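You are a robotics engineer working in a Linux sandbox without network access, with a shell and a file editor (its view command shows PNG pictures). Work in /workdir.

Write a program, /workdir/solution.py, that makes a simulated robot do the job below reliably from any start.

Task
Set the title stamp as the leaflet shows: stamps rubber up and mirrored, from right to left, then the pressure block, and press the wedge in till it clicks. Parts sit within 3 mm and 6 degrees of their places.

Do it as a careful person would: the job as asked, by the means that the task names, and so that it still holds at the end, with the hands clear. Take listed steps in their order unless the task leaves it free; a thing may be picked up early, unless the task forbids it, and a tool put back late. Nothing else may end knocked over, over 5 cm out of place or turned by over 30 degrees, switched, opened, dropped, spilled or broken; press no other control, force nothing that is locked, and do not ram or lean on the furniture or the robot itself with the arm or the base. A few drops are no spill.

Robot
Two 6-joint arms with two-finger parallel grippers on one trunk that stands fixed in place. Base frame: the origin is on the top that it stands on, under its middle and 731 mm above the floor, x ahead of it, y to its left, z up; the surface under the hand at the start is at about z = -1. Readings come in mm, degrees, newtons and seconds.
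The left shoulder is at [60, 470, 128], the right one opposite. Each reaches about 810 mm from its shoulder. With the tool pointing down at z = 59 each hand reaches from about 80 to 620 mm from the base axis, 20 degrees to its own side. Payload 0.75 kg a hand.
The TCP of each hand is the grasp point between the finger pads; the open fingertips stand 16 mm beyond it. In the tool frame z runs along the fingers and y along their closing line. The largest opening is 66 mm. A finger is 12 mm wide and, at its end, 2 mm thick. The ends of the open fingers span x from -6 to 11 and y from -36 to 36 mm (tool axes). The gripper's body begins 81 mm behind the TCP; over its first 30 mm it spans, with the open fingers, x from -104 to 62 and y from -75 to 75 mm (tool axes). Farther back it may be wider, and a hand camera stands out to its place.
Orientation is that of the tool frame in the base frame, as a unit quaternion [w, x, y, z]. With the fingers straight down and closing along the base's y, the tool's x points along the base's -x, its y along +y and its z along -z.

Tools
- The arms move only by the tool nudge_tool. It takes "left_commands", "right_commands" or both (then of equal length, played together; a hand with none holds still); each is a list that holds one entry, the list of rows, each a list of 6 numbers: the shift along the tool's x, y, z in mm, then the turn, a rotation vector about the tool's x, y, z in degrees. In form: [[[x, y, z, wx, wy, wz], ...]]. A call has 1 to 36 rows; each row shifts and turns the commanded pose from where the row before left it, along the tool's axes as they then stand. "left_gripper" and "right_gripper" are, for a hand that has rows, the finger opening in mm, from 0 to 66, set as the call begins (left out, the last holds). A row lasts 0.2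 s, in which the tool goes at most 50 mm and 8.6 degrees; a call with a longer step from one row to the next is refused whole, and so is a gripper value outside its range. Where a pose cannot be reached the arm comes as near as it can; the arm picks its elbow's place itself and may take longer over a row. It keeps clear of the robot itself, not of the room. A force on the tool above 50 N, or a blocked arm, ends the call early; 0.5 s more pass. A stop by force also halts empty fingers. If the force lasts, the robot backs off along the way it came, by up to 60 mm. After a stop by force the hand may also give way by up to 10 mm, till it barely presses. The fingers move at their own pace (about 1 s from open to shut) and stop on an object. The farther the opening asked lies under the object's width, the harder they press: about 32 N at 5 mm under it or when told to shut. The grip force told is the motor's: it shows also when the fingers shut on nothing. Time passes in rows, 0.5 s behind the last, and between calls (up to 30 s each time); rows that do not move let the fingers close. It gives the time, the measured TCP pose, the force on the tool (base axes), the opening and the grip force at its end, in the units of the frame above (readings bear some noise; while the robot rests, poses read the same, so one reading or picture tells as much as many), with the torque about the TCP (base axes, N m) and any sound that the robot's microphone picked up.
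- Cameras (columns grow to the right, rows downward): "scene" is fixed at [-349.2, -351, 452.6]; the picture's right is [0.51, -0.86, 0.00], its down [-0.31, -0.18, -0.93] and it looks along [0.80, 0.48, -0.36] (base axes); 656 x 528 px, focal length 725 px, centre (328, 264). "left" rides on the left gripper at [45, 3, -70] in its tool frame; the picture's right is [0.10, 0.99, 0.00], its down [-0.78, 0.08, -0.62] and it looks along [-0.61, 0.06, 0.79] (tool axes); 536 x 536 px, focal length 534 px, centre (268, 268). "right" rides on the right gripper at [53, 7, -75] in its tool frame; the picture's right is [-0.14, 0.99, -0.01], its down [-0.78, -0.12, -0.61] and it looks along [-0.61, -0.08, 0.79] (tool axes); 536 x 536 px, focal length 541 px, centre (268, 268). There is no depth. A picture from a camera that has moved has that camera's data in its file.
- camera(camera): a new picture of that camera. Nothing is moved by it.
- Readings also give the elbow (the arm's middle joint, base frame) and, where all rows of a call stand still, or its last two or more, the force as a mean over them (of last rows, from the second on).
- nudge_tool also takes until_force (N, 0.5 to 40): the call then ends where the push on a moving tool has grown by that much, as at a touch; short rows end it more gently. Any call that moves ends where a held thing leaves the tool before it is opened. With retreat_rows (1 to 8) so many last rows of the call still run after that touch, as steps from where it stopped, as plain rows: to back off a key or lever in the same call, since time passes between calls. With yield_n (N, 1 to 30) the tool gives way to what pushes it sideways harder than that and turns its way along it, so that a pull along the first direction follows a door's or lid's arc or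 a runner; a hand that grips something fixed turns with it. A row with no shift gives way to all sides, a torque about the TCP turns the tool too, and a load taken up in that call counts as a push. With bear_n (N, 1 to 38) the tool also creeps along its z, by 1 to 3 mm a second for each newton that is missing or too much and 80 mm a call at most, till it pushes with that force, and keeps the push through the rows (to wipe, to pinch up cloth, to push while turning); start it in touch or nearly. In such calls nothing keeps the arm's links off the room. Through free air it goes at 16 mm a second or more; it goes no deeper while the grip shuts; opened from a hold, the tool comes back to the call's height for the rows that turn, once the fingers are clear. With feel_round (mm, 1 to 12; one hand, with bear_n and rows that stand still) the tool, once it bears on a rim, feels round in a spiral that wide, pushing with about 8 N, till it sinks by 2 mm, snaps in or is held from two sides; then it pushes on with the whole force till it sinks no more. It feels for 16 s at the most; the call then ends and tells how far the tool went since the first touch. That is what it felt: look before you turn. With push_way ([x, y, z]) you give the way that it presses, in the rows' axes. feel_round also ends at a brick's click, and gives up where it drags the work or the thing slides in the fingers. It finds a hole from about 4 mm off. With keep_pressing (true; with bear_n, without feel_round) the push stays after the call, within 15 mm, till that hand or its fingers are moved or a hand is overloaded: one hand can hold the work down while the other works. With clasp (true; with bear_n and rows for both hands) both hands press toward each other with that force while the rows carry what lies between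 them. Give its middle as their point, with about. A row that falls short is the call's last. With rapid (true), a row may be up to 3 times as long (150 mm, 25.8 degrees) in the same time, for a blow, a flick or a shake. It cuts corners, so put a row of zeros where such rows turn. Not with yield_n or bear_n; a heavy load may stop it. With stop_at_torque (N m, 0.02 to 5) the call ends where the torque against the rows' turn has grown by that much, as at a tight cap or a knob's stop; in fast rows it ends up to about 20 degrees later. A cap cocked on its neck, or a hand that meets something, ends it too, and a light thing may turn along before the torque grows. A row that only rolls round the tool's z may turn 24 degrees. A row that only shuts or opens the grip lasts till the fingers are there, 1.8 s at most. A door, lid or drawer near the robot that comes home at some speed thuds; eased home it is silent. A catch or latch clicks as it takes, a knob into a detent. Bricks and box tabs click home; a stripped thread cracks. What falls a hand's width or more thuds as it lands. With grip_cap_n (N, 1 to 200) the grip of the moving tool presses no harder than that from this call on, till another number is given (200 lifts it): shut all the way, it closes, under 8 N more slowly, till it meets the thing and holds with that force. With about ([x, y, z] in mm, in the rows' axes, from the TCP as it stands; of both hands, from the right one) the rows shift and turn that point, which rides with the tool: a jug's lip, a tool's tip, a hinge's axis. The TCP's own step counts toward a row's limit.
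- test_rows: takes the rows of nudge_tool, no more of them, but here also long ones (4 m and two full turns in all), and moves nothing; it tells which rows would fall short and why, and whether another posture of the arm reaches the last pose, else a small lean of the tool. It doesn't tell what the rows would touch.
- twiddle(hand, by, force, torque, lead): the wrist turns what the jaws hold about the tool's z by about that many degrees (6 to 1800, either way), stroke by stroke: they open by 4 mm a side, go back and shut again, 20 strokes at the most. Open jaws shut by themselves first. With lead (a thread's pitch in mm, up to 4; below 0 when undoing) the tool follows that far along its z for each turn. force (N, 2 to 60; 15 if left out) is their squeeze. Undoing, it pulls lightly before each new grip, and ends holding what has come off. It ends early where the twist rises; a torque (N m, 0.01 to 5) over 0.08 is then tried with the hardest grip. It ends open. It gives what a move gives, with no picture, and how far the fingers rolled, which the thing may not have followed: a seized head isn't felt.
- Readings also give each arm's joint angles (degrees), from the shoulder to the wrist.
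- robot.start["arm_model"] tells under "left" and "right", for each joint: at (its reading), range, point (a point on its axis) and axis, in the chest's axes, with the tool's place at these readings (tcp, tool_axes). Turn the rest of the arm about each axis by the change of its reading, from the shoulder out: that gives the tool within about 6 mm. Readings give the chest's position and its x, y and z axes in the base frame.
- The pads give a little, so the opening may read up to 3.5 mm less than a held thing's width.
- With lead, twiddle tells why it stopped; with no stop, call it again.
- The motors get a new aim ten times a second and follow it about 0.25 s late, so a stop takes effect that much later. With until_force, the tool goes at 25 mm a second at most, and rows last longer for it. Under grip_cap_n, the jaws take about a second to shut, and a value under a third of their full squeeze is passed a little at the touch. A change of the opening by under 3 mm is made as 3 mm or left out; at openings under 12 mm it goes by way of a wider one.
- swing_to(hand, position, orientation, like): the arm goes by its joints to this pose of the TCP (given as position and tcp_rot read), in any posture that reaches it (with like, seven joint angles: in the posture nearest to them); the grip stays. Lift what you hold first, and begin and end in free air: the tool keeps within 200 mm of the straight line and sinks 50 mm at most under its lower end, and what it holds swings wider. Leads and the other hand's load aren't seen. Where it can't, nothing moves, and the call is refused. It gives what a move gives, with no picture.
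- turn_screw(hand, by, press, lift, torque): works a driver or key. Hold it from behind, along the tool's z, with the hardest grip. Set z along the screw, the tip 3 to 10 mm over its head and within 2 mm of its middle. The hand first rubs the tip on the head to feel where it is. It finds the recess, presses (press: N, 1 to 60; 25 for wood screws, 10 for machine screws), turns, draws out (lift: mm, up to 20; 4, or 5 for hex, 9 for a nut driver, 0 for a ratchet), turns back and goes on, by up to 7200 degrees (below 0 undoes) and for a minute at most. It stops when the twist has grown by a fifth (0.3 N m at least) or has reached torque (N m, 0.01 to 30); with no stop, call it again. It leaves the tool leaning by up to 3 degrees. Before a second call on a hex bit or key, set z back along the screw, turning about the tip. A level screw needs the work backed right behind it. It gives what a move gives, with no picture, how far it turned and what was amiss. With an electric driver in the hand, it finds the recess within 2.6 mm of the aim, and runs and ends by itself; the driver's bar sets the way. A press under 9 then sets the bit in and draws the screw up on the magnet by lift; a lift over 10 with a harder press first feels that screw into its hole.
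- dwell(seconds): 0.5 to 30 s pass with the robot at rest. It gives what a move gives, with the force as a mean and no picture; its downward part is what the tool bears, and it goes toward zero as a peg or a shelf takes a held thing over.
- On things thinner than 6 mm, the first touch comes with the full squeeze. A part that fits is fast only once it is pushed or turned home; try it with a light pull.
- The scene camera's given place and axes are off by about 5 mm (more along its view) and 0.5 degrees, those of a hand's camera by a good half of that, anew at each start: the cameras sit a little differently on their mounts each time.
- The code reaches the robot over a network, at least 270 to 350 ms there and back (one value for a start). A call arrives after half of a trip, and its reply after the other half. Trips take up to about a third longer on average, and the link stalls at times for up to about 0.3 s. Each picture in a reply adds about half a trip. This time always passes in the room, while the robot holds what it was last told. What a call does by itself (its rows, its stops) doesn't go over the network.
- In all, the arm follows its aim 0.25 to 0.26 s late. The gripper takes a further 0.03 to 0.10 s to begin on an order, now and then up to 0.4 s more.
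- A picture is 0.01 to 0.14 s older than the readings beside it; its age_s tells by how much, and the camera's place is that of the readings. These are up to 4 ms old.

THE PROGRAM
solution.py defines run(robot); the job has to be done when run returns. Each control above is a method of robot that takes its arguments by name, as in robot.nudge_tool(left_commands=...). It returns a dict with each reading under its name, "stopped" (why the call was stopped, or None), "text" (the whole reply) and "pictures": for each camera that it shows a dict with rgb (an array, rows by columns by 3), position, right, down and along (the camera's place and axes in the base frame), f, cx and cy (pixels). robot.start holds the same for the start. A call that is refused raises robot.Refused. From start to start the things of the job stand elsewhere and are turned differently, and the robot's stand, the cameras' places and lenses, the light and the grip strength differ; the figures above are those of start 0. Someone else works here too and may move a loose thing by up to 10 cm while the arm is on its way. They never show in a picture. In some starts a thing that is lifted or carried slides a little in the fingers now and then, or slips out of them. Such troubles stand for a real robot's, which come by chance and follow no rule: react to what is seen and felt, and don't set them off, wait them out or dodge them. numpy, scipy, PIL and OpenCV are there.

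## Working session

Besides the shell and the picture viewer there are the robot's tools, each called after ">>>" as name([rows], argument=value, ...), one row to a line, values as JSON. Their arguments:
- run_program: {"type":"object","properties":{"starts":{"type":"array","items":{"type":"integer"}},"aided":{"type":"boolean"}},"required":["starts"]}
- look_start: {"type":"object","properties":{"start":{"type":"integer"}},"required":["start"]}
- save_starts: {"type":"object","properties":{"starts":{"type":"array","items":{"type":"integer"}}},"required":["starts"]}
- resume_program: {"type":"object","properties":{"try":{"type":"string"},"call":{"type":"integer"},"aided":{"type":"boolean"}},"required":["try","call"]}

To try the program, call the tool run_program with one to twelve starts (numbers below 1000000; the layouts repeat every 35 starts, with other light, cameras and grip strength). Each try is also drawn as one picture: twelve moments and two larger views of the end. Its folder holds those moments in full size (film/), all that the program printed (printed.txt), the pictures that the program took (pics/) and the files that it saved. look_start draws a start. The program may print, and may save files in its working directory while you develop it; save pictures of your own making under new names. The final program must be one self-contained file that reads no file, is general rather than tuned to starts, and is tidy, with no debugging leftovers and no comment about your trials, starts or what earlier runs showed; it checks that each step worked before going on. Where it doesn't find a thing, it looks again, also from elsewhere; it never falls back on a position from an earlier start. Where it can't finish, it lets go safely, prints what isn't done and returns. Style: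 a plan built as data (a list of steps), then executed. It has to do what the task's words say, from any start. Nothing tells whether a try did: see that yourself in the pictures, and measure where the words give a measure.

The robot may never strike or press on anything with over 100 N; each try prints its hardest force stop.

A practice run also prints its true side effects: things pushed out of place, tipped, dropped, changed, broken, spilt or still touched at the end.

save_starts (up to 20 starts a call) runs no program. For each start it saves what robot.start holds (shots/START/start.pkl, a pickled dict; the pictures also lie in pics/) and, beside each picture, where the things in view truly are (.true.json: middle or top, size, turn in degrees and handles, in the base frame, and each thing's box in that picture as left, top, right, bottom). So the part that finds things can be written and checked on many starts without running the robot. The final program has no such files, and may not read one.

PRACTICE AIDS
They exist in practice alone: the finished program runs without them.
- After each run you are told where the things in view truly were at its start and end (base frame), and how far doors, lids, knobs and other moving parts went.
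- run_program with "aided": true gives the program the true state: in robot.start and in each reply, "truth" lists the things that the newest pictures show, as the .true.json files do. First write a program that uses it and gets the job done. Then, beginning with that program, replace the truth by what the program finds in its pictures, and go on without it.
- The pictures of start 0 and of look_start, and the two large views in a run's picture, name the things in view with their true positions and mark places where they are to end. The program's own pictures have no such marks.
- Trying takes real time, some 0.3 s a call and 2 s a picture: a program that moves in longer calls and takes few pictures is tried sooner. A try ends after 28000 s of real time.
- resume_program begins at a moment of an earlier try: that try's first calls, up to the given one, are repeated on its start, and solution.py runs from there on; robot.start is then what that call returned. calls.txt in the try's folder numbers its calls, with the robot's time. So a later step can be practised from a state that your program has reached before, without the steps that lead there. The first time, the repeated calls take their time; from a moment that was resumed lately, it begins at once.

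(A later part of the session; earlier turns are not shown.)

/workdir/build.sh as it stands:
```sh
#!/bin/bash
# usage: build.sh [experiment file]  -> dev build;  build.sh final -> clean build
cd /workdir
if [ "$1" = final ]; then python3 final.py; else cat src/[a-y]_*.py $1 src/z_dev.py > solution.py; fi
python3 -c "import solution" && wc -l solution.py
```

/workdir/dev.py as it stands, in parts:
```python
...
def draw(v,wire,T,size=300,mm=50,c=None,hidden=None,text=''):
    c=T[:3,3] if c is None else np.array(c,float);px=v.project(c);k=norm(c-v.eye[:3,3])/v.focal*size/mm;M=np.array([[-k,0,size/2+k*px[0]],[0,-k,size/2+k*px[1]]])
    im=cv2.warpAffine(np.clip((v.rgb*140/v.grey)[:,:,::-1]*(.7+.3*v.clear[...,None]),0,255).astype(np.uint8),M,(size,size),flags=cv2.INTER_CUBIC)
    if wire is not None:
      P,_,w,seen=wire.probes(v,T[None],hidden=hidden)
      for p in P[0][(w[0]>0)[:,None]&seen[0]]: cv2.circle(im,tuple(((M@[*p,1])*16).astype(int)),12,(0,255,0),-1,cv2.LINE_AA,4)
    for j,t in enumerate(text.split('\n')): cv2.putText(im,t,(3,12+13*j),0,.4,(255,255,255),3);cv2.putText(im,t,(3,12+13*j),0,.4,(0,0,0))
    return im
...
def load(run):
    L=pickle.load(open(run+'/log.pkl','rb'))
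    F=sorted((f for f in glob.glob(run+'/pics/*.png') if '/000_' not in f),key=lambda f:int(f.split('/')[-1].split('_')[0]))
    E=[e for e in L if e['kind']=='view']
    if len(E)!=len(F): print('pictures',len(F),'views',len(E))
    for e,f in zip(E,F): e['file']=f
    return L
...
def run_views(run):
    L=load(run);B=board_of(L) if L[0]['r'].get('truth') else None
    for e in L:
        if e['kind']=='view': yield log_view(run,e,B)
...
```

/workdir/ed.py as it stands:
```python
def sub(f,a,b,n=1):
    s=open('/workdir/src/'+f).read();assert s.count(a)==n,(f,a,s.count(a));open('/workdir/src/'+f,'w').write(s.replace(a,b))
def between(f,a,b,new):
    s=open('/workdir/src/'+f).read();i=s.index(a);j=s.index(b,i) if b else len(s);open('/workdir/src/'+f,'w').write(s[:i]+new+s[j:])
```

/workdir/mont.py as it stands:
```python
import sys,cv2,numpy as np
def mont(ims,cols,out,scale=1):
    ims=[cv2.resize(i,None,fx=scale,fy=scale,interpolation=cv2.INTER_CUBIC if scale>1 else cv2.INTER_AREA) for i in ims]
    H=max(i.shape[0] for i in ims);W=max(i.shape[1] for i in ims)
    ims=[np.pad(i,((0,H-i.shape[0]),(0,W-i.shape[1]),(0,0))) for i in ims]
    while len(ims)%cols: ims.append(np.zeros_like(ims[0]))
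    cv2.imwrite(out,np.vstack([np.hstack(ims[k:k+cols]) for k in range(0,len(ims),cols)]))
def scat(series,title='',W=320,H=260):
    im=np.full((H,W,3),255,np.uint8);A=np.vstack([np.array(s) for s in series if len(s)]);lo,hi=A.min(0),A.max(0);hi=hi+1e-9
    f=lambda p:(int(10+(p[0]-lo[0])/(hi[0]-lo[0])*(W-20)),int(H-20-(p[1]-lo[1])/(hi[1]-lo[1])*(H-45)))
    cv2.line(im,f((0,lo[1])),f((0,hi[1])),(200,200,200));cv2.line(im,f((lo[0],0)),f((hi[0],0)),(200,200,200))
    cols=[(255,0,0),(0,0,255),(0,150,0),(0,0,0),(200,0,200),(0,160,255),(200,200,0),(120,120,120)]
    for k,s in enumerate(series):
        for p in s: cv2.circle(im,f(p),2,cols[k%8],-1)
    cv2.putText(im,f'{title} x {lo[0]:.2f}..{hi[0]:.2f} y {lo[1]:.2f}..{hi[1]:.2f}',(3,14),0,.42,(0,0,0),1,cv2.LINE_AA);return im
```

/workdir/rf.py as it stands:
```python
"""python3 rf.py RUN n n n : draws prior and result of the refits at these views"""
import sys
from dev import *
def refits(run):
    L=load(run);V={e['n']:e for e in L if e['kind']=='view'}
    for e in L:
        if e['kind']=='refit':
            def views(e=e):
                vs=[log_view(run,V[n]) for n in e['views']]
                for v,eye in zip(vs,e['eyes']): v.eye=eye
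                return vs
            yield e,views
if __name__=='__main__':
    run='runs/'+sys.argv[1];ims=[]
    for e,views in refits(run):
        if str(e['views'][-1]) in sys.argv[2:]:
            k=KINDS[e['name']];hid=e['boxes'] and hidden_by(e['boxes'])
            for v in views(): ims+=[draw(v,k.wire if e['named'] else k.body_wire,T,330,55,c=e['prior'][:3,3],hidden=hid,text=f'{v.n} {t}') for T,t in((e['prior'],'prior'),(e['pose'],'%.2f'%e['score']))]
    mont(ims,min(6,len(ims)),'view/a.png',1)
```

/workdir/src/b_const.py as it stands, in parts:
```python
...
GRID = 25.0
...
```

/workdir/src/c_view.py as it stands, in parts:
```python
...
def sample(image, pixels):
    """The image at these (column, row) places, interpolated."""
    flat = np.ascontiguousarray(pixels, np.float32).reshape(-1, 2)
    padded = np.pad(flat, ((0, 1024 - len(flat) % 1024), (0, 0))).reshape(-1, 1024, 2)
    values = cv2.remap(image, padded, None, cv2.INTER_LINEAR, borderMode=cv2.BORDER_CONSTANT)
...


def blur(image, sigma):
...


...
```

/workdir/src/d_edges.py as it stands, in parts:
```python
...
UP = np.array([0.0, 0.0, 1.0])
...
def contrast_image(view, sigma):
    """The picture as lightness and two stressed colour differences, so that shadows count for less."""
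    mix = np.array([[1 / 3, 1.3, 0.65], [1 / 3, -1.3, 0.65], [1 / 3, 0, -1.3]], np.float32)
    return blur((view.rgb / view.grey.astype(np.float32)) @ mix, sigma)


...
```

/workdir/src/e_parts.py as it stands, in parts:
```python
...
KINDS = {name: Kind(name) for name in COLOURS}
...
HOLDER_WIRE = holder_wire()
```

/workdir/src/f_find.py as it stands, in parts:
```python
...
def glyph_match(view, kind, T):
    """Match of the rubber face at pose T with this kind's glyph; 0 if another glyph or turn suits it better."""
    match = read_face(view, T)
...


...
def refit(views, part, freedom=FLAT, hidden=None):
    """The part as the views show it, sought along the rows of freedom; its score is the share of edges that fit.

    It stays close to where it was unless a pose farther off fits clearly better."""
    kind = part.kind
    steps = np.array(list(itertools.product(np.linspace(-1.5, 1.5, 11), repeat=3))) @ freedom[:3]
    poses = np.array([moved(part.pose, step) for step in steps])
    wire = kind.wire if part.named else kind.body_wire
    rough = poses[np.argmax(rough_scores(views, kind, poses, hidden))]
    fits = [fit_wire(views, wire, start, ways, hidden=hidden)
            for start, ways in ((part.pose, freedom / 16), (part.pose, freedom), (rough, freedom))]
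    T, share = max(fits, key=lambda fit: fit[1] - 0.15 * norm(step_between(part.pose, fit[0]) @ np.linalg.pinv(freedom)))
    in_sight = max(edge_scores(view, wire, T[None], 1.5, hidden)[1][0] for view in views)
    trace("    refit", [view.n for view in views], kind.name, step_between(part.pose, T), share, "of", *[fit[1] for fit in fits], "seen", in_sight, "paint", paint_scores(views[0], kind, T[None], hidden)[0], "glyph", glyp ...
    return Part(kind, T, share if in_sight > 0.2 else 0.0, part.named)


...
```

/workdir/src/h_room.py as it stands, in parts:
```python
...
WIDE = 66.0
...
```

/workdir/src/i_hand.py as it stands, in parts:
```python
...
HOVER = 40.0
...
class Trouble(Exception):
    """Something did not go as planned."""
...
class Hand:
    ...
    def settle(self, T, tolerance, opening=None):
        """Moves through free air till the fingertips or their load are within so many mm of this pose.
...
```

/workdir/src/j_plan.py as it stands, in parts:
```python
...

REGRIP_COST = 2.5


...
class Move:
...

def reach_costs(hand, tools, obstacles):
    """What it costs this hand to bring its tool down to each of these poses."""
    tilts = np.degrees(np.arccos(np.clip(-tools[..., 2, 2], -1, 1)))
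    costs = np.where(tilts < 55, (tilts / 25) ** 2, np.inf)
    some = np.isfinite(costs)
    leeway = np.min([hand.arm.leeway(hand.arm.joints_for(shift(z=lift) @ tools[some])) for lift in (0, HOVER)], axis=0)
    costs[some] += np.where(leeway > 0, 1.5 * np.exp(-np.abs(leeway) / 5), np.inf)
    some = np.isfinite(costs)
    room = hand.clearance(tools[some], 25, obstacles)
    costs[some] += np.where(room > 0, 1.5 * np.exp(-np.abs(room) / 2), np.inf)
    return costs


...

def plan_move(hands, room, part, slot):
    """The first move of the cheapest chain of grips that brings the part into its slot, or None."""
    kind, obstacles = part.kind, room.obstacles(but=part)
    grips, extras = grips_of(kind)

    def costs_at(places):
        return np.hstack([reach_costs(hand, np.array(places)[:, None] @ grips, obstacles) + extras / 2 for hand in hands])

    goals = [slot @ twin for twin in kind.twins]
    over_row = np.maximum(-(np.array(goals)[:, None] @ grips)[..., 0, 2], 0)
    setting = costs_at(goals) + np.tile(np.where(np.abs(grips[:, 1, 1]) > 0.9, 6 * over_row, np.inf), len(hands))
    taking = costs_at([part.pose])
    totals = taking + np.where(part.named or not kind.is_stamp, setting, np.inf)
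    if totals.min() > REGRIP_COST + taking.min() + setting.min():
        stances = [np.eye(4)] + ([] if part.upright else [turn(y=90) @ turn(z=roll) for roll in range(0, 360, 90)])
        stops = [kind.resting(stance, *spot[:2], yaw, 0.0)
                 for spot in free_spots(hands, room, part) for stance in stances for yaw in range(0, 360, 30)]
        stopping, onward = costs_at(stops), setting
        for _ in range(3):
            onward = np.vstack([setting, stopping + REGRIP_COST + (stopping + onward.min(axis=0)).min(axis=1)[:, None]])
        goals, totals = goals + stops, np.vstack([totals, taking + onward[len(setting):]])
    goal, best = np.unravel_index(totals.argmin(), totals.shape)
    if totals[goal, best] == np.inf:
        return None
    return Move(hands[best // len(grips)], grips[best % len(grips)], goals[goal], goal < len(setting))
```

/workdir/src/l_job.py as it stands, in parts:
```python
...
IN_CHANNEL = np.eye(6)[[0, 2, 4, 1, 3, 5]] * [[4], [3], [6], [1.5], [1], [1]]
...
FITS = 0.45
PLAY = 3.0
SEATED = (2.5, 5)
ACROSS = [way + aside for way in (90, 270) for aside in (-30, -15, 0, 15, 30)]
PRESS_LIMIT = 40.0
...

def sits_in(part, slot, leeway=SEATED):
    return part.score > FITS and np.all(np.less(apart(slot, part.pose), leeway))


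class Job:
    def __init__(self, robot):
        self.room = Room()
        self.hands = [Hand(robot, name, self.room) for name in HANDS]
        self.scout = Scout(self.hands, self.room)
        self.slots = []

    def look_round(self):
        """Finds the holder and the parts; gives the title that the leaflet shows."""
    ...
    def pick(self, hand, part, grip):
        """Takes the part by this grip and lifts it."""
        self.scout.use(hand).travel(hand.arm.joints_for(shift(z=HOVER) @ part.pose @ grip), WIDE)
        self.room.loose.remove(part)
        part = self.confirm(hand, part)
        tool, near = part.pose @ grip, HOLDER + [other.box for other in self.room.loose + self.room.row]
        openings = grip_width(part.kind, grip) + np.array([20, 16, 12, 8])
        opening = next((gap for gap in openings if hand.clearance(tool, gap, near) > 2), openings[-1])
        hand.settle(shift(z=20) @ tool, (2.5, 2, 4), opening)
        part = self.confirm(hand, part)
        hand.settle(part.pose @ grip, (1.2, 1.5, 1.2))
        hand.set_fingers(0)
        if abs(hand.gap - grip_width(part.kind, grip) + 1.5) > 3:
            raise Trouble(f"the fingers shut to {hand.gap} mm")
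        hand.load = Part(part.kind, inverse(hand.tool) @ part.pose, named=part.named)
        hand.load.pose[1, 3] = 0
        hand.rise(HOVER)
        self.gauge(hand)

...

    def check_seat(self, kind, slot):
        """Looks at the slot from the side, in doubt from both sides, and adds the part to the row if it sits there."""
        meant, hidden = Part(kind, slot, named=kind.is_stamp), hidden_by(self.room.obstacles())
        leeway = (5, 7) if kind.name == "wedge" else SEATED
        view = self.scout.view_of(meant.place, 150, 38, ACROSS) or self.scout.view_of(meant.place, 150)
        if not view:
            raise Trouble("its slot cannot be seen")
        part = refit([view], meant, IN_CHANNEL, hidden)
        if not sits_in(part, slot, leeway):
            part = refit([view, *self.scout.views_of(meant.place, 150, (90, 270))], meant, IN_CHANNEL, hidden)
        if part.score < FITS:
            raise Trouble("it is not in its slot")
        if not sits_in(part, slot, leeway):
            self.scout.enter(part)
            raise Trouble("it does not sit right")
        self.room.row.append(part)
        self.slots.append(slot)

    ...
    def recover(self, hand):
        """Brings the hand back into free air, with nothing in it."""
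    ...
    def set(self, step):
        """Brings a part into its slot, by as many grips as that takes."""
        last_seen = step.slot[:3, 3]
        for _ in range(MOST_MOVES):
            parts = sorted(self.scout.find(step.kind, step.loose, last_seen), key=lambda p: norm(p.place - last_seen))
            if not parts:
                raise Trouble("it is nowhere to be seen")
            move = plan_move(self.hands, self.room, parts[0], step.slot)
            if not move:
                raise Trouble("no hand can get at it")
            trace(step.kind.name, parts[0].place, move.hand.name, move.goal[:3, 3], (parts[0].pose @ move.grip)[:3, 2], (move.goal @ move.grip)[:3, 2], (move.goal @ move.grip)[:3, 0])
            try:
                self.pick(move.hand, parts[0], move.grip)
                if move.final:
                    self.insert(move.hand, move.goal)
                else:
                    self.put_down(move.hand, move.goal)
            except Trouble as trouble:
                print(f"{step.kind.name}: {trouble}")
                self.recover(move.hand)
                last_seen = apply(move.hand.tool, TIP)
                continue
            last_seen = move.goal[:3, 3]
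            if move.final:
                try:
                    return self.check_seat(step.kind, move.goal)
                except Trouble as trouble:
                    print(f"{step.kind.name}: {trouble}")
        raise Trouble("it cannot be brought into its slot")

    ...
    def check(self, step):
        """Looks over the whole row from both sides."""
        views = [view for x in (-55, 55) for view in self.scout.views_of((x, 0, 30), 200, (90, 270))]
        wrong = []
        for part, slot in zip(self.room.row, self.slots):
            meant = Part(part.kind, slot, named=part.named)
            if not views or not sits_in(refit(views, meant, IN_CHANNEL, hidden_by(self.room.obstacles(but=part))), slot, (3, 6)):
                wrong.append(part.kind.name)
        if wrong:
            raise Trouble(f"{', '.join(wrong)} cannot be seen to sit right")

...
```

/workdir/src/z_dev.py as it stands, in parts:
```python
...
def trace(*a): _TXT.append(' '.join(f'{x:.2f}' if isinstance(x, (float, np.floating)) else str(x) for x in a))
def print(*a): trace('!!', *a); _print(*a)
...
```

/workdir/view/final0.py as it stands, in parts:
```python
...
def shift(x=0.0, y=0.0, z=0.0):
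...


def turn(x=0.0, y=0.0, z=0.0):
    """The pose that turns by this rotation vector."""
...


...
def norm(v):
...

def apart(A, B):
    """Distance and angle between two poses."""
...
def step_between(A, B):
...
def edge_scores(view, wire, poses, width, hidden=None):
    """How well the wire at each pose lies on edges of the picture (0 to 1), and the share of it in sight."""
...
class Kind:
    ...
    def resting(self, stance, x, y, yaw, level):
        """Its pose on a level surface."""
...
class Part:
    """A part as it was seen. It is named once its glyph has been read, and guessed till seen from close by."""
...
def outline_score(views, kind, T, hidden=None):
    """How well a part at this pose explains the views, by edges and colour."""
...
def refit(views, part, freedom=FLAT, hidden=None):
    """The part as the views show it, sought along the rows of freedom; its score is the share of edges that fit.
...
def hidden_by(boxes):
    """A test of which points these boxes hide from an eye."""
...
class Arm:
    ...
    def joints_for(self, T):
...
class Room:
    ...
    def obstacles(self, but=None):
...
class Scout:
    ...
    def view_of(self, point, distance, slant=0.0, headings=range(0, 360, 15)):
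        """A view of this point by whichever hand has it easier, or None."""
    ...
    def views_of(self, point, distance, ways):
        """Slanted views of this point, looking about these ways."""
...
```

```bash
cd /workdir && cat > e1.py <<'E'
from ed import *
sub('j_plan.py','''def reach_costs(hand, tools, obstacles):''','''def hovering(tools, height):
    """Poses so much higher from which the camera sees the fingertips' place: straight up, or back along the fingers."""
    out = tools.copy()
    out[..., :3, 3] += height * np.where(tools[..., 2:3, 0] < 0, tools[..., :3, 2] / tools[..., 2:3, 2], UP)
    return out


def reach_costs(hand, tools, obstacles):''')
sub('j_plan.py','''def plan_move(hands, room, part, slot):
    """The first move of the cheapest chain of grips that brings the part into its slot, or None."""''','''def plan_move(hands, room, part, slot, failures=()):
    """The first move of the cheapest chain of grips that brings the part into its slot, or None.

    A first grip costs more for each of the failed moves that it resembles."""''')
sub('j_plan.py','''    taking = costs_at([part.pose])
''','''    taking = costs_at([part.pose])
    for failed in failures:
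        alike = np.exp(4 * (np.sum(grips[:, :3, :3] * failed.grip[:3, :3], axis=(1, 2)) - 3))
        taking += FAILURE_COST * np.hstack([alike * (hand is failed.hand) for hand in hands])
''')
sub('j_plan.py','REGRIP_COST = 2.5\n','REGRIP_COST, FAILURE_COST = 2.5, 1.0\n')
sub('l_job.py','hand.arm.joints_for(shift(z=HOVER) @ part.pose @ grip), WIDE)','hand.arm.joints_for(hovering(part.pose @ grip, HOVER)), WIDE)')
sub('l_job.py','hand.settle(shift(z=20) @ tool, (2.5, 2, 4), opening)','hand.settle(hovering(tool, 20), (2.5, 2, 4), opening)')
sub('l_job.py','        last_seen = step.slot[:3, 3]\n','        last_seen, failures = step.slot[:3, 3], []\n')
sub('l_job.py','parts[0], step.slot)','parts[0], step.slot, failures)')
sub('l_job.py','''                self.recover(move.hand)
''','''                failures.append(move)
                self.recover(move.hand)
''')
E
python3 e1.py && ./build.sh && cat > t25.py <<'E'
# statistics of refits over runs
import sys,glob,pickle,numpy as np,re,collections
S=collections.defaultdict(list)
for r in sorted(sum((glob.glob(f'runs/{a}_start*') for a in sys.argv[1:]),[])):
    L=[e for e in pickle.load(open(r+'/log.pkl','rb')) if e['kind']=='refit']
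    T=[l for l in open(r+'/trace.txt') if l.startswith('    refit')]
    for e,l in zip(L,T):
        f=e['freedom'];k='hand' if e['in_hand'] else 'flat' if len(f)==3 else 'seat' if len(e['views'])<4 else 'check'
        d=e['pose']@np.linalg.inv(e['prior']);ang=np.degrees(np.arccos(np.clip((np.trace(d[:3,:3])-1)/2,-1,1)))
        S[k,e['name'] if e['name'] in('block','wedge','star') else 'stamp'].append((e['score'],float(re.search(r'seen (\S+)',l)[1]),np.linalg.norm(e['pose'][:3,3]-e['prior'][:3,3]),ang,r[5:].replace('_start','/')+':'+str(e['views'][-1])))
for k in sorted(S):
    v=S[k];f=lambda i,s:' '.join(f'{x[i]:.2f}@{x[4]}' for x in sorted(v,key=lambda x:s*x[i])[:2])
    print(*k,len(v),'| score med %.2f'%np.median([x[0] for x in v]),f(0,1),'| seen',f(1,1),'| mm',f(2,-1),'| deg',f(3,-1))
E
cp t25.py stat.py.txt; mv t25.py fitstat.py; rm stat.py.txt; python3 fitstat.py 018 019
```

```text
1715 solution.py
check block 14 | score med 0.84 0.65@018/21:453 0.78@019/23:404 | seen 0.44@018/18:428 0.44@019/25:410 | mm 0.92@019/30:394 0.92@019/28:401 | deg 2.29@019/23:404 1.69@018/19:426
check stamp 140 | score med 0.80 0.58@018/19:426 0.64@019/29:403 | seen 0.52@019/17:417 0.52@019/24:441 | mm 1.04@018/19:426 1.02@019/30:394 | deg 2.55@019/26:408 2.21@018/19:426
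check star 14 | score med 0.89 0.74@019/25:410 0.81@018/21:453 | seen 0.55@019/23:404 0.61@018/20:428 | mm 0.93@019/30:394 0.93@018/20:428 | deg 0.88@018/21:453 0.57@019/30:394
check wedge 14 | score med 0.67 0.52@019/30:394 0.61@018/21:453 | seen 0.56@018/13:418 0.56@018/20:428 | mm 2.39@018/13:418 1.07@019/23:404 | deg 3.73@018/13:418 1.63@019/17:417
flat block 32 | score med 0.82 0.70@019/29:319 0.72@018/13:312 | seen 0.56@019/27:326 0.58@018/20:331 | mm 0.38@019/27:326 0.32@019/30:319 | deg 0.63@019/30:319 0.42@019/29:321
flat stamp 307 | score med 0.88 0.02@019/29:97 0.02@019/24:177 | seen 0.53@018/19:138 0.61@019/27:95 | mm 1.01@018/21:271 0.55@018/18:263 | deg 3.06@018/13:122 2.90@019/23:121
flat star 30 | score med 0.77 0.66@018/18:232 0.66@018/19:233 | seen 1.00@018/13:236 1.00@018/13:238 | mm 0.58@019/28:242 0.47@019/24:283 | deg 2.04@018/21:291 1.58@018/13:238
flat wedge 75 | score med 0.78 0.00@019/27:370 0.00@019/27:384 | seen 0.00@019/27:426 0.00@019/27:440 | mm 0.92@018/21:412 0.76@018/18:370 | deg 1.19@018/21:412 1.08@019/29:367
hand block 47 | score med 0.85 0.68@018/20:343 0.68@019/30:331 | seen 0.50@018/21:373 0.50@018/21:375 | mm 1.23@018/20:343 0.70@019/29:327 | deg 1.60@018/20:343 0.91@019/25:323
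hand stamp 457 | score med 0.82 0.61@018/13:291 0.61@019/31:110 | seen 0.57@019/30:82 0.58@018/21:137 | mm 2.38@019/30:102 2.21@018/21:197 | deg 3.91@019/23:132 3.79@019/26:127
hand star 45 | score med 0.77 0.46@018/13:242 0.61@018/18:244 | seen 0.63@019/30:239 0.63@019/30:241 | mm 1.22@019/31:255 0.93@018/13:244 | deg 1.16@019/31:255 0.68@019/26:258
hand wedge 66 | score med 0.91 0.69@018/19:388 0.73@019/29:378 | seen 0.42@018/21:420 0.42@018/21:423 | mm 4.59@019/28:373 3.58@019/28:371 | deg 8.37@019/28:373 7.27@019/28:371
seat block 15 | score med 0.77 0.65@018/21:385 0.67@019/24:377 | seen 0.45@019/25:335 0.50@019/23:354 | mm 1.60@018/20:354 1.15@019/17:345 | deg 1.02@019/23:354 0.74@019/25:335
seat stamp 151 | score med 0.76 0.58@018/19:135 0.61@018/13:190 | seen 0.52@019/24:174 0.53@019/26:197 | mm 2.54@019/23:90 2.39@019/24:203 | deg 3.90@019/31:322 3.26@018/19:209
seat star 15 | score med 0.77 0.66@018/19:256 0.69@018/21:315 | seen 0.58@018/18:260 0.64@018/13:256 | mm 2.07@019/17:265 1.43@018/20:252 | deg 1.44@019/24:304 1.06@018/20:252
seat wedge 14 | score med 0.74 0.46@019/17:399 0.63@019/25:383 | seen 0.56@018/20:402 0.60@018/18:395 | mm 2.28@018/21:431 2.03@018/18:395 | deg 2.53@019/17:399 1.33@019/28:385
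```

```bash
cd /workdir && cat > rg.py <<'E'
"""python3 rg.py 018/13:242 ... : prior and result of refits across runs"""
import sys
from rf import *
ims=[]
for a in sys.argv[1:]:
    r,n=a.split(':');run='runs/'+r.replace('/','_start')
    for e,views in refits(run):
        if str(e['views'][-1])==n:
            k=KINDS[e['name']];hid=e['boxes'] and hidden_by(e['boxes'])
            for v in views()[-1:]: ims+=[draw(v,k.wire if e['named'] else k.body_wire,T,250,55,c=e['prior'][:3,3],hidden=hid,text=f'{a} {t}') for T,t in((e['prior'],'prior'),(e['pose'],'%.2f'%e['score']))]
mont(ims,min(6,len(ims)),'view/a.png',1)
E
python3 rg.py 018/13:242 019/28:371 019/28:373 019/30:102 018/21:197 019/23:132 019/26:127 019/17:399 019/23:90 019/24:203 019/31:322 018/19:209
```

```text
(no output)
```

View /workdir/view/a.png

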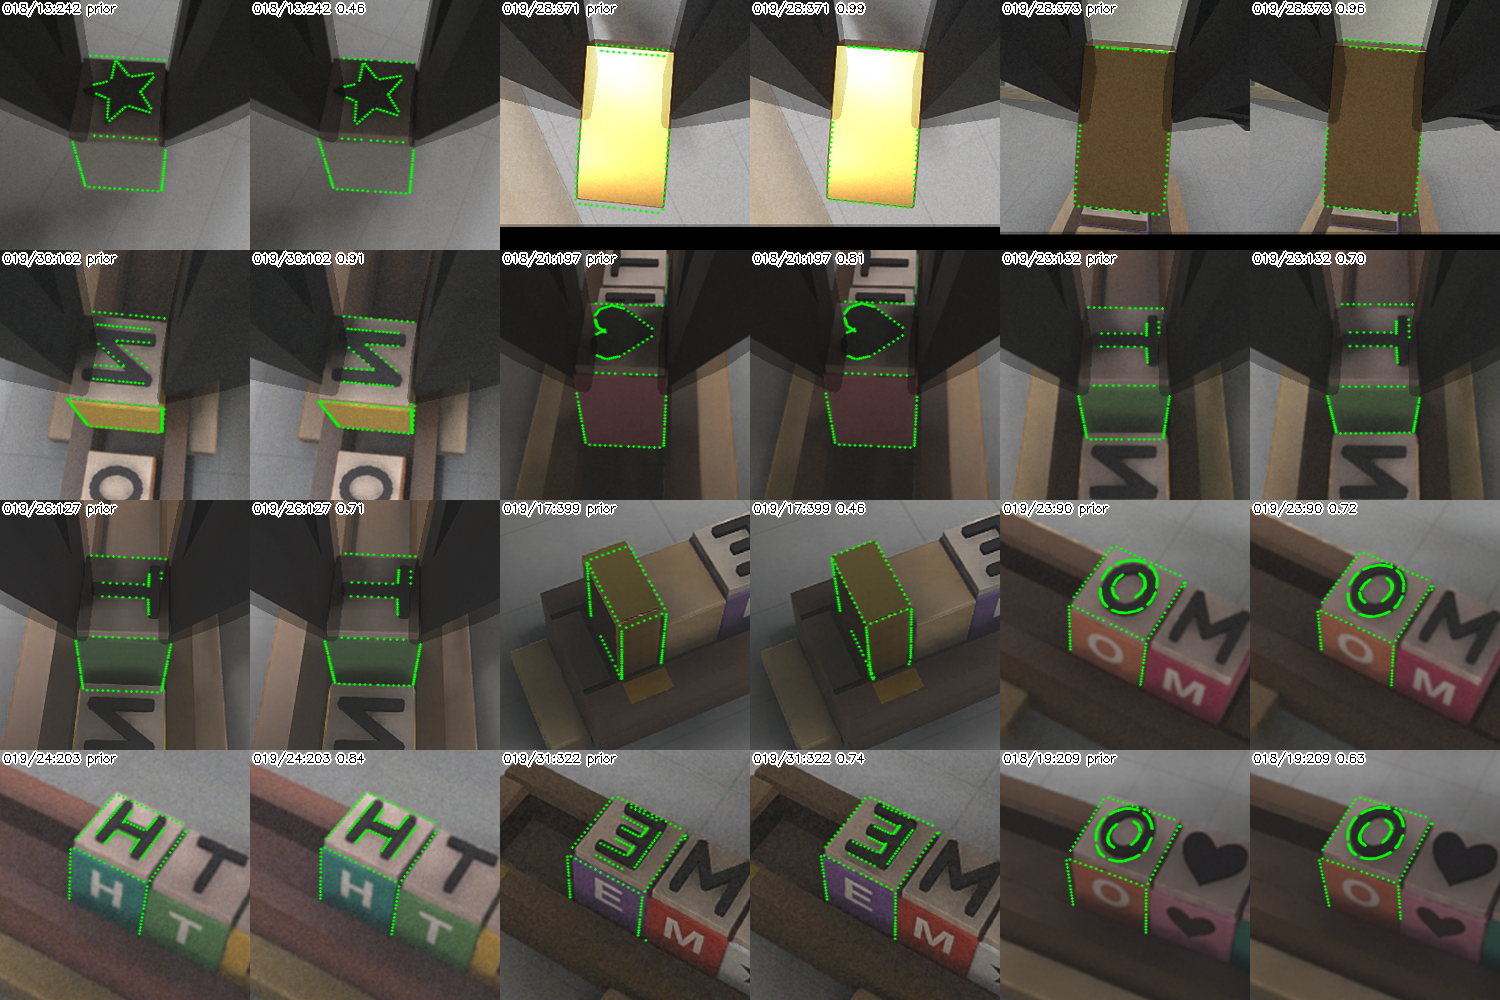

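```bash
cd /workdir && cat > reg.py <<'E'
import sys,random,collections
import dev
from rf import *
def cases(batches,per=14):
    S=collections.defaultdict(list)
    for r in sorted(sum((glob.glob(f'runs/{a}_start*') for a in batches),[])):
        for e,views in refits(r):
            k='hand' if e['in_hand'] else 'flat' if len(e['freedom'])==3 else 'seat' if len(e['views'])==1 else None
            if k and e['score']>.3: S[k,e['name'] if e['name'] in('block','wedge') else 'stamp'].append((e,views,r[5:].replace('_start','/')+':'+str(e['views'][-1])))
    random.seed(1)
    for k in sorted(S):
        v=sorted(S[k],key=lambda c:c[0]['score']);m=per*(2 if k[1]=='stamp' else 1)//2
        w=sorted(v[m:],key=lambda c:-apart(c[0]['pose'],c[0]['prior'])[0])
        yield k,v[:m]+w[:m]+random.sample(w[m:],min(m,len(w[m:])))
def evaluate(C):
    for k,cs in C:
        P=[];N=[]
        for e,views,tag in cs:
            vs=views();kind=KINDS[e['name']];hid=e['boxes'] and hidden_by(e['boxes']);fr={'hand':dev.IN_HAND,'flat':dev.FLAT,'seat':dev.IN_CHANNEL}[k[0]]
            p=dev.refit(vs,Part(kind,e['prior'],named=e['named']),fr,hid);P.append((p.score,*apart(p.pose,e['prior'])))
            bad={'hand':e['prior']@turn(x=45)@shift(y=8),'flat':shift(25,25)@e['prior'],'seat':shift(-20)@e['prior']}[k[0]]
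            N.append(dev.refit(vs,Part(kind,bad,named=e['named']),fr,hid).score)
        P=np.array(P);print(*k,len(P),'pos',np.sort(P[:,0])[:3],'med %.2f'%np.median(P[:,0]),'neg',np.sort(N)[-3:],'mm %.2f %.2f deg %.2f %.2f'%(P[:,1].mean(),P[:,1].max(),P[:,2].mean(),P[:,2].max()))
if __name__=='__main__':
    C=list(cases(['018','019']))
    if sys.argv[1]=='log':
        def ci(view,sigma):
            mix=np.array([[1/3,1.3,.65],[1/3,-1.3,.65],[1/3,0,-1.3]],np.float32)
            im=blur((view.rgb/view.grey.astype(np.float32))@mix,sigma);im[...,0]=1.1*np.log(im[...,0]+.1);return im
        dev.contrast_image=ci
    if sys.argv[1]=='sqrt':
        def ci(view,sigma):
            mix=np.array([[1/3,1.3,.65],[1/3,-1.3,.65],[1/3,0,-1.3]],np.float32)
            return blur(2*np.sqrt(view.rgb/view.grey.astype(np.float32)+.02)@mix,sigma)
        dev.contrast_image=ci
    evaluate(C)
E
export OMP_NUM_THREADS=1 OPENBLAS_NUM_THREADS=1; (python3 reg.py now > o1.txt; ) & (python3 reg.py log > o2.txt); wait; python3 reg.py sqrt > o3.txt; tail -n 20 o1.txt o2.txt o3.txt
```

```text
==> o1.txt <==
flat block 21 pos [0.7  0.72 0.74] med 0.81 neg [0.15 0.21 0.26] mm 0.18 0.38 deg 0.17 0.63
flat stamp 42 pos [0.66 0.66 0.69] med 0.82 neg [0.1  0.1  0.12] mm 0.29 1.01 deg 0.62 2.90
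flat wedge 21 pos [0.66 0.68 0.69] med 0.79 neg [0.16 0.38 0.39] mm 0.35 0.92 deg 0.24 1.19
hand block 21 pos [0.68 0.76 0.76] med 0.85 neg [0.5  0.55 0.68] mm 0.44 3.45 deg 0.33 1.59
hand stamp 42 pos [0.45 0.6  0.61] med 0.72 neg [0.5  0.52 0.56] mm 0.66 2.36 deg 0.86 4.02
hand wedge 21 pos [0.66 0.72 0.73] med 0.84 neg [0.45 0.45 0.67] mm 1.09 4.60 deg 1.65 8.39
seat block 15 pos [0.65 0.67 0.68] med 0.77 neg [0.52 0.53 0.55] mm 0.72 1.60 deg 0.30 1.02
seat stamp 42 pos [0.58 0.61 0.63] med 0.75 neg [0.28 0.29 0.35] mm 0.96 2.54 deg 0.71 3.26
seat wedge 14 pos [0.46 0.63 0.66] med 0.74 neg [0.22 0.22 0.25] mm 1.68 2.28 deg 0.56 2.53

==> o2.txt <==
flat block 21 pos [0.76 0.78 0.78] med 0.83 neg [0.19 0.2  0.24] mm 0.18 0.36 deg 0.20 0.82
flat stamp 42 pos [0.69 0.72 0.73] med 0.85 neg [0.11 0.14 0.15] mm 0.30 1.03 deg 0.64 3.24
flat wedge 21 pos [0.7  0.73 0.74] med 0.83 neg [0.36 0.4  0.4 ] mm 0.35 0.97 deg 0.23 1.24
hand block 21 pos [0.76 0.83 0.83] med 0.91 neg [0.6  0.62 0.77] mm 0.49 3.99 deg 0.38 1.92
hand stamp 42 pos [0.62 0.67 0.68] med 0.85 neg [0.56 0.6  0.65] mm 0.63 2.29 deg 0.78 3.22
hand wedge 21 pos [0.79 0.79 0.8 ] med 0.89 neg [0.45 0.47 0.55] mm 1.00 4.50 deg 1.55 8.24
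seat block 15 pos [0.74 0.79 0.81] med 0.88 neg [0.54 0.55 0.58] mm 0.73 1.63 deg 0.32 0.93
seat stamp 42 pos [0.65 0.65 0.66] med 0.78 neg [0.33 0.35 0.39] mm 0.79 2.51 deg 0.70 3.62
seat wedge 14 pos [0.55 0.55 0.73] med 0.81 neg [0.29 0.3  0.33] mm 1.57 2.59 deg 0.70 4.18

==> o3.txt <==
flat block 21 pos [0.79 0.8  0.81] med 0.85 neg [0.17 0.21 0.24] mm 0.18 0.37 deg 0.17 0.57
flat stamp 42 pos [0.69 0.71 0.74] med 0.86 neg [0.11 0.13 0.13] mm 0.29 1.02 deg 0.60 2.84
flat wedge 21 pos [0.7  0.72 0.72] med 0.85 neg [0.19 0.37 0.39] mm 0.31 0.94 deg 0.29 1.40
hand block 21 pos [0.81 0.82 0.83] med 0.89 neg [0.59 0.59 0.73] mm 0.51 3.72 deg 0.58 6.31
hand stamp 42 pos [0.56 0.66 0.67] med 0.82 neg [0.56 0.58 0.62] mm 0.61 2.28 deg 0.70 3.07
hand wedge 21 pos [0.81 0.84 0.85] med 0.90 neg [0.43 0.46 0.49] mm 1.02 4.56 deg 1.61 8.24
seat block 15 pos [0.75 0.77 0.78] med 0.85 neg [0.52 0.57 0.57] mm 0.73 1.62 deg 0.31 0.94
seat stamp 42 pos [0.63 0.66 0.67] med 0.77 neg [0.35 0.37 0.38] mm 0.87 2.55 deg 0.69 3.42
seat wedge 14 pos [0.71 0.72 0.73] med 0.83 neg [0.27 0.29 0.35] mm 1.67 2.30 deg 0.41 1.21
```

```bash
cd /workdir && cat > t25.py <<'E'
from rf import *
import dev,sys
old=dev.contrast_image
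def ci(view,sigma):
    mix=np.array([[1/3,1.3,.65],[1/3,-1.3,.65],[1/3,0,-1.3]],np.float32)
    return blur(2*np.sqrt(view.rgb/view.grey.astype(np.float32)+.02)@mix,sigma)
cells=np.array([shift(GRID*i,GRID*j) for i in range(-10,11) for j in range(-7,8)]);mid=len(cells)//2
R={0:[],1:[]};B={0:[],1:[]};O={0:[],1:[]}
for r in sorted(glob.glob('runs/01[89]_start*')):
    if '018_start17' in r: continue
    V=[v for v,_ in zip(run_views(r),range(24))]
    RF=list(refits(r))
    for i,f in enumerate((old,ci)):
        dev.contrast_image=f
        for v in V[:8]:
            if v.on_grid:
                s,sh=edge_scores(v,HOLDER_WIRE,cells,2.0)
                if sh[mid]>.9: R[i].append((s[mid],s[mid]-np.delete(s,mid).max()))
        for e,views in RF:
            if not e['in_hand'] and len(e['freedom'])==6 and len(e['views'])==1 and e['name'] in('E','block'):
                k=KINDS['block' if e['name']=='E' else 'wedge'];T=k.resting(np.eye(4),-93.5 if e['name']=='E' else -105.5,0,0,10);vs=views();hid=hidden_by(e['boxes']+[(e['pose'],KINDS[e['name']].half)])
                p=dev.refit(vs,Part(k,T),IN_CHANNEL,hid);B[i].append((p.score,*apart(p.pose,T),outline_score(vs,k,p.pose,hid),k.name=='block'))
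            if not e['in_hand'] and len(e['freedom'])==6 and len(e['views'])==1 and e['name'] in('wedge','block'):
                O[i].append(outline_score(views(),KINDS[e['name']],e['pose'],hidden_by(e['boxes'])))
for i in (0,1):
    a=np.array(R[i]);print(len(a),np.sort(a[:,0])[:4],np.sort(a[:,1])[:6]);print(np.array(sorted(B[i])[-5:]).ravel());print(np.sort(O[i])[:5])
E
python3 t25.py
```

```text
113 [0.44 0.46 0.46 0.47] [0.09 0.09 0.1  0.1  0.1  0.1 ]
[0.35 1.67 0.29 0.13 0.   0.38 2.5  1.04 0.12 0.   0.5  5.38 5.57 0.2  0.   0.54 4.19 1.98 0.13 0.   0.56 5.42 8.45 0.14 0.  ]
[0.34 0.39 0.4  0.4  0.41]
113 [0.51 0.51 0.53 0.54] [0.09 0.09 0.1  0.1  0.1  0.1 ]
[0.38 2.48 1.5  0.11 0.   0.44 2.62 0.33 0.15 0.   0.44 2.59 1.08 0.2  0.   0.51 4.3  0.43 0.16 0.   0.57 5.5  7.97 0.15 0.  ]
[0.41 0.45 0.46 0.47 0.47]
```

```bash
cd /workdir && python3 - <<'E'
import glob,re,pickle,numpy as np
G={'hand':[],'seat':[],'flat':[]}
for r in sorted(glob.glob('runs/01[89]_start*')):
    L=[e for e in pickle.load(open(r+'/log.pkl','rb')) if e['kind']=='refit']
    T=[l for l in open(r+'/trace.txt') if l.startswith('    refit')]
    for e,l in zip(L,T):
        if e['named'] and len(e['views'])==1 and e['score']>.3: G['hand' if e['in_hand'] else 'flat' if len(e['freedom'])==3 else 'seat'].append(float(l.split()[-1]))
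for k,v in G.items(): print(k,len(v),np.sort(v)[:12],np.median(v))
E
cat > e1.py <<'E'
from ed import *
sub('d_edges.py','return blur((view.rgb / view.grey.astype(np.float32)) @ mix, sigma)','return blur(2 * np.sqrt(view.rgb / view.grey.astype(np.float32) + 0.02) @ mix, sigma)')
sub('f_find.py','''    T, share = max(fits, key=lambda fit: fit[1] - 0.15 * norm(step_between(part.pose, fit[0]) @ np.linalg.pinv(freedom)))
''','''    strays = np.array([norm(step_between(part.pose, T) @ np.linalg.pinv(freedom)) for T, _ in fits])
    T, share = fits[np.argmax([share for _, share in fits] - 0.17 * np.sqrt(strays))]
''')
between('l_job.py','def sits_in','class Job','''def sits_in(part, slot, leeway):
    return part is not None and np.all(np.less(apart(slot, part.pose), leeway))


''')
between('l_job.py','    def check_seat','        if not sits_in(part, slot, leeway):\n            self.scout.enter','''    def seen_at(self, views, kind, slot, but=None):
        """The part of this kind that the views show at or near this slot, or None."""
        hidden = hidden_by(self.room.obstacles(but))
        part = refit(views, Part(kind, slot, named=kind.is_stamp), IN_CHANNEL, hidden)
        if kind.is_stamp:
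            looks_right = max(glyph_match(view, kind, part.pose) for view in views) > 0.55
        else:
            looks_right = outline_score(views, kind, part.pose, hidden) > 0.28
        return part if looks_right and part.score > FITS else None

    def check_seat(self, kind, slot):
        """Looks at the slot from the side, in doubt from both sides, and adds the part to the row if it sits there."""
        place, leeway = slot[:3, 3], UNPRESSED if kind.name == "wedge" else SEATED
        view = self.scout.view_of(place, 150, 38, ACROSS) or self.scout.view_of(place, 150)
        if not view:
            raise Trouble("its slot cannot be seen")
        part = self.seen_at([view], kind, slot)
        if not sits_in(part, slot, leeway):
            part = self.seen_at([view, *self.scout.views_of(place, 150, (90, 270))], kind, slot)
        if not part:
            raise Trouble("it is not in its slot")
''')
between('l_job.py','        wrong = []\n','        if wrong:','''        wrong = [part.kind.name for part, slot in zip(self.room.row, self.slots)
                 if not (views and sits_in(self.seen_at(views, part.kind, slot, but=part), slot, ALLOWED))]
''')
sub('l_job.py','SEATED = (2.5, 5)\n','# Millimetres and degrees that a part may be off: at the end, when just set, and the wedge before it is pressed.\nALLOWED, SEATED, UNPRESSED = (3, 6), (2.5, 5), (5, 7)\n')
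E
python3 e1.py && ./build.sh && python3 reg.py now
```

```text
hand 502 [0. 0. 0. 0. 0. 0. 0. 0. 0. 0. 0. 0.] 0.74
seat 165 [0.77 0.78 0.79 0.81 0.81 0.81 0.81 0.81 0.82 0.82 0.82 0.83] 0.9
flat 334 [0.76 0.77 0.77 0.77 0.78 0.79 0.8  0.8  0.8  0.81 0.81 0.82] 0.92
1723 solution.py
flat block 21 pos [0.79 0.8  0.81] med 0.84 neg [0.21 0.24 0.29] mm 0.17 0.37 deg 0.11 0.40
flat stamp 42 pos [0.69 0.71 0.72] med 0.86 neg [0.13 0.13 0.29] mm 0.29 1.02 deg 0.52 2.84
flat wedge 21 pos [0.7  0.72 0.72] med 0.85 neg [0.35 0.37 0.39] mm 0.30 0.94 deg 0.26 1.40
hand block 21 pos [0.81 0.82 0.83] med 0.89 neg [0.59 0.59 0.73] mm 0.51 3.72 deg 0.58 6.31
hand stamp 42 pos [0.56 0.66 0.67] med 0.82 neg [0.56 0.58 0.62] mm 0.58 2.28 deg 0.68 3.07
hand wedge 21 pos [0.75 0.81 0.84] med 0.89 neg [0.56 0.62 0.67] mm 0.93 4.56 deg 1.39 8.24
seat block 15 pos [0.75 0.77 0.78] med 0.83 neg [0.52 0.57 0.57] mm 0.71 1.62 deg 0.29 0.94
seat stamp 42 pos [0.63 0.66 0.67] med 0.77 neg [0.35 0.37 0.38] mm 0.87 2.55 deg 0.65 3.42
seat wedge 14 pos [0.71 0.72 0.73] med 0.83 neg [0.27 0.29 0.35] mm 1.67 2.30 deg 0.41 1.21
```

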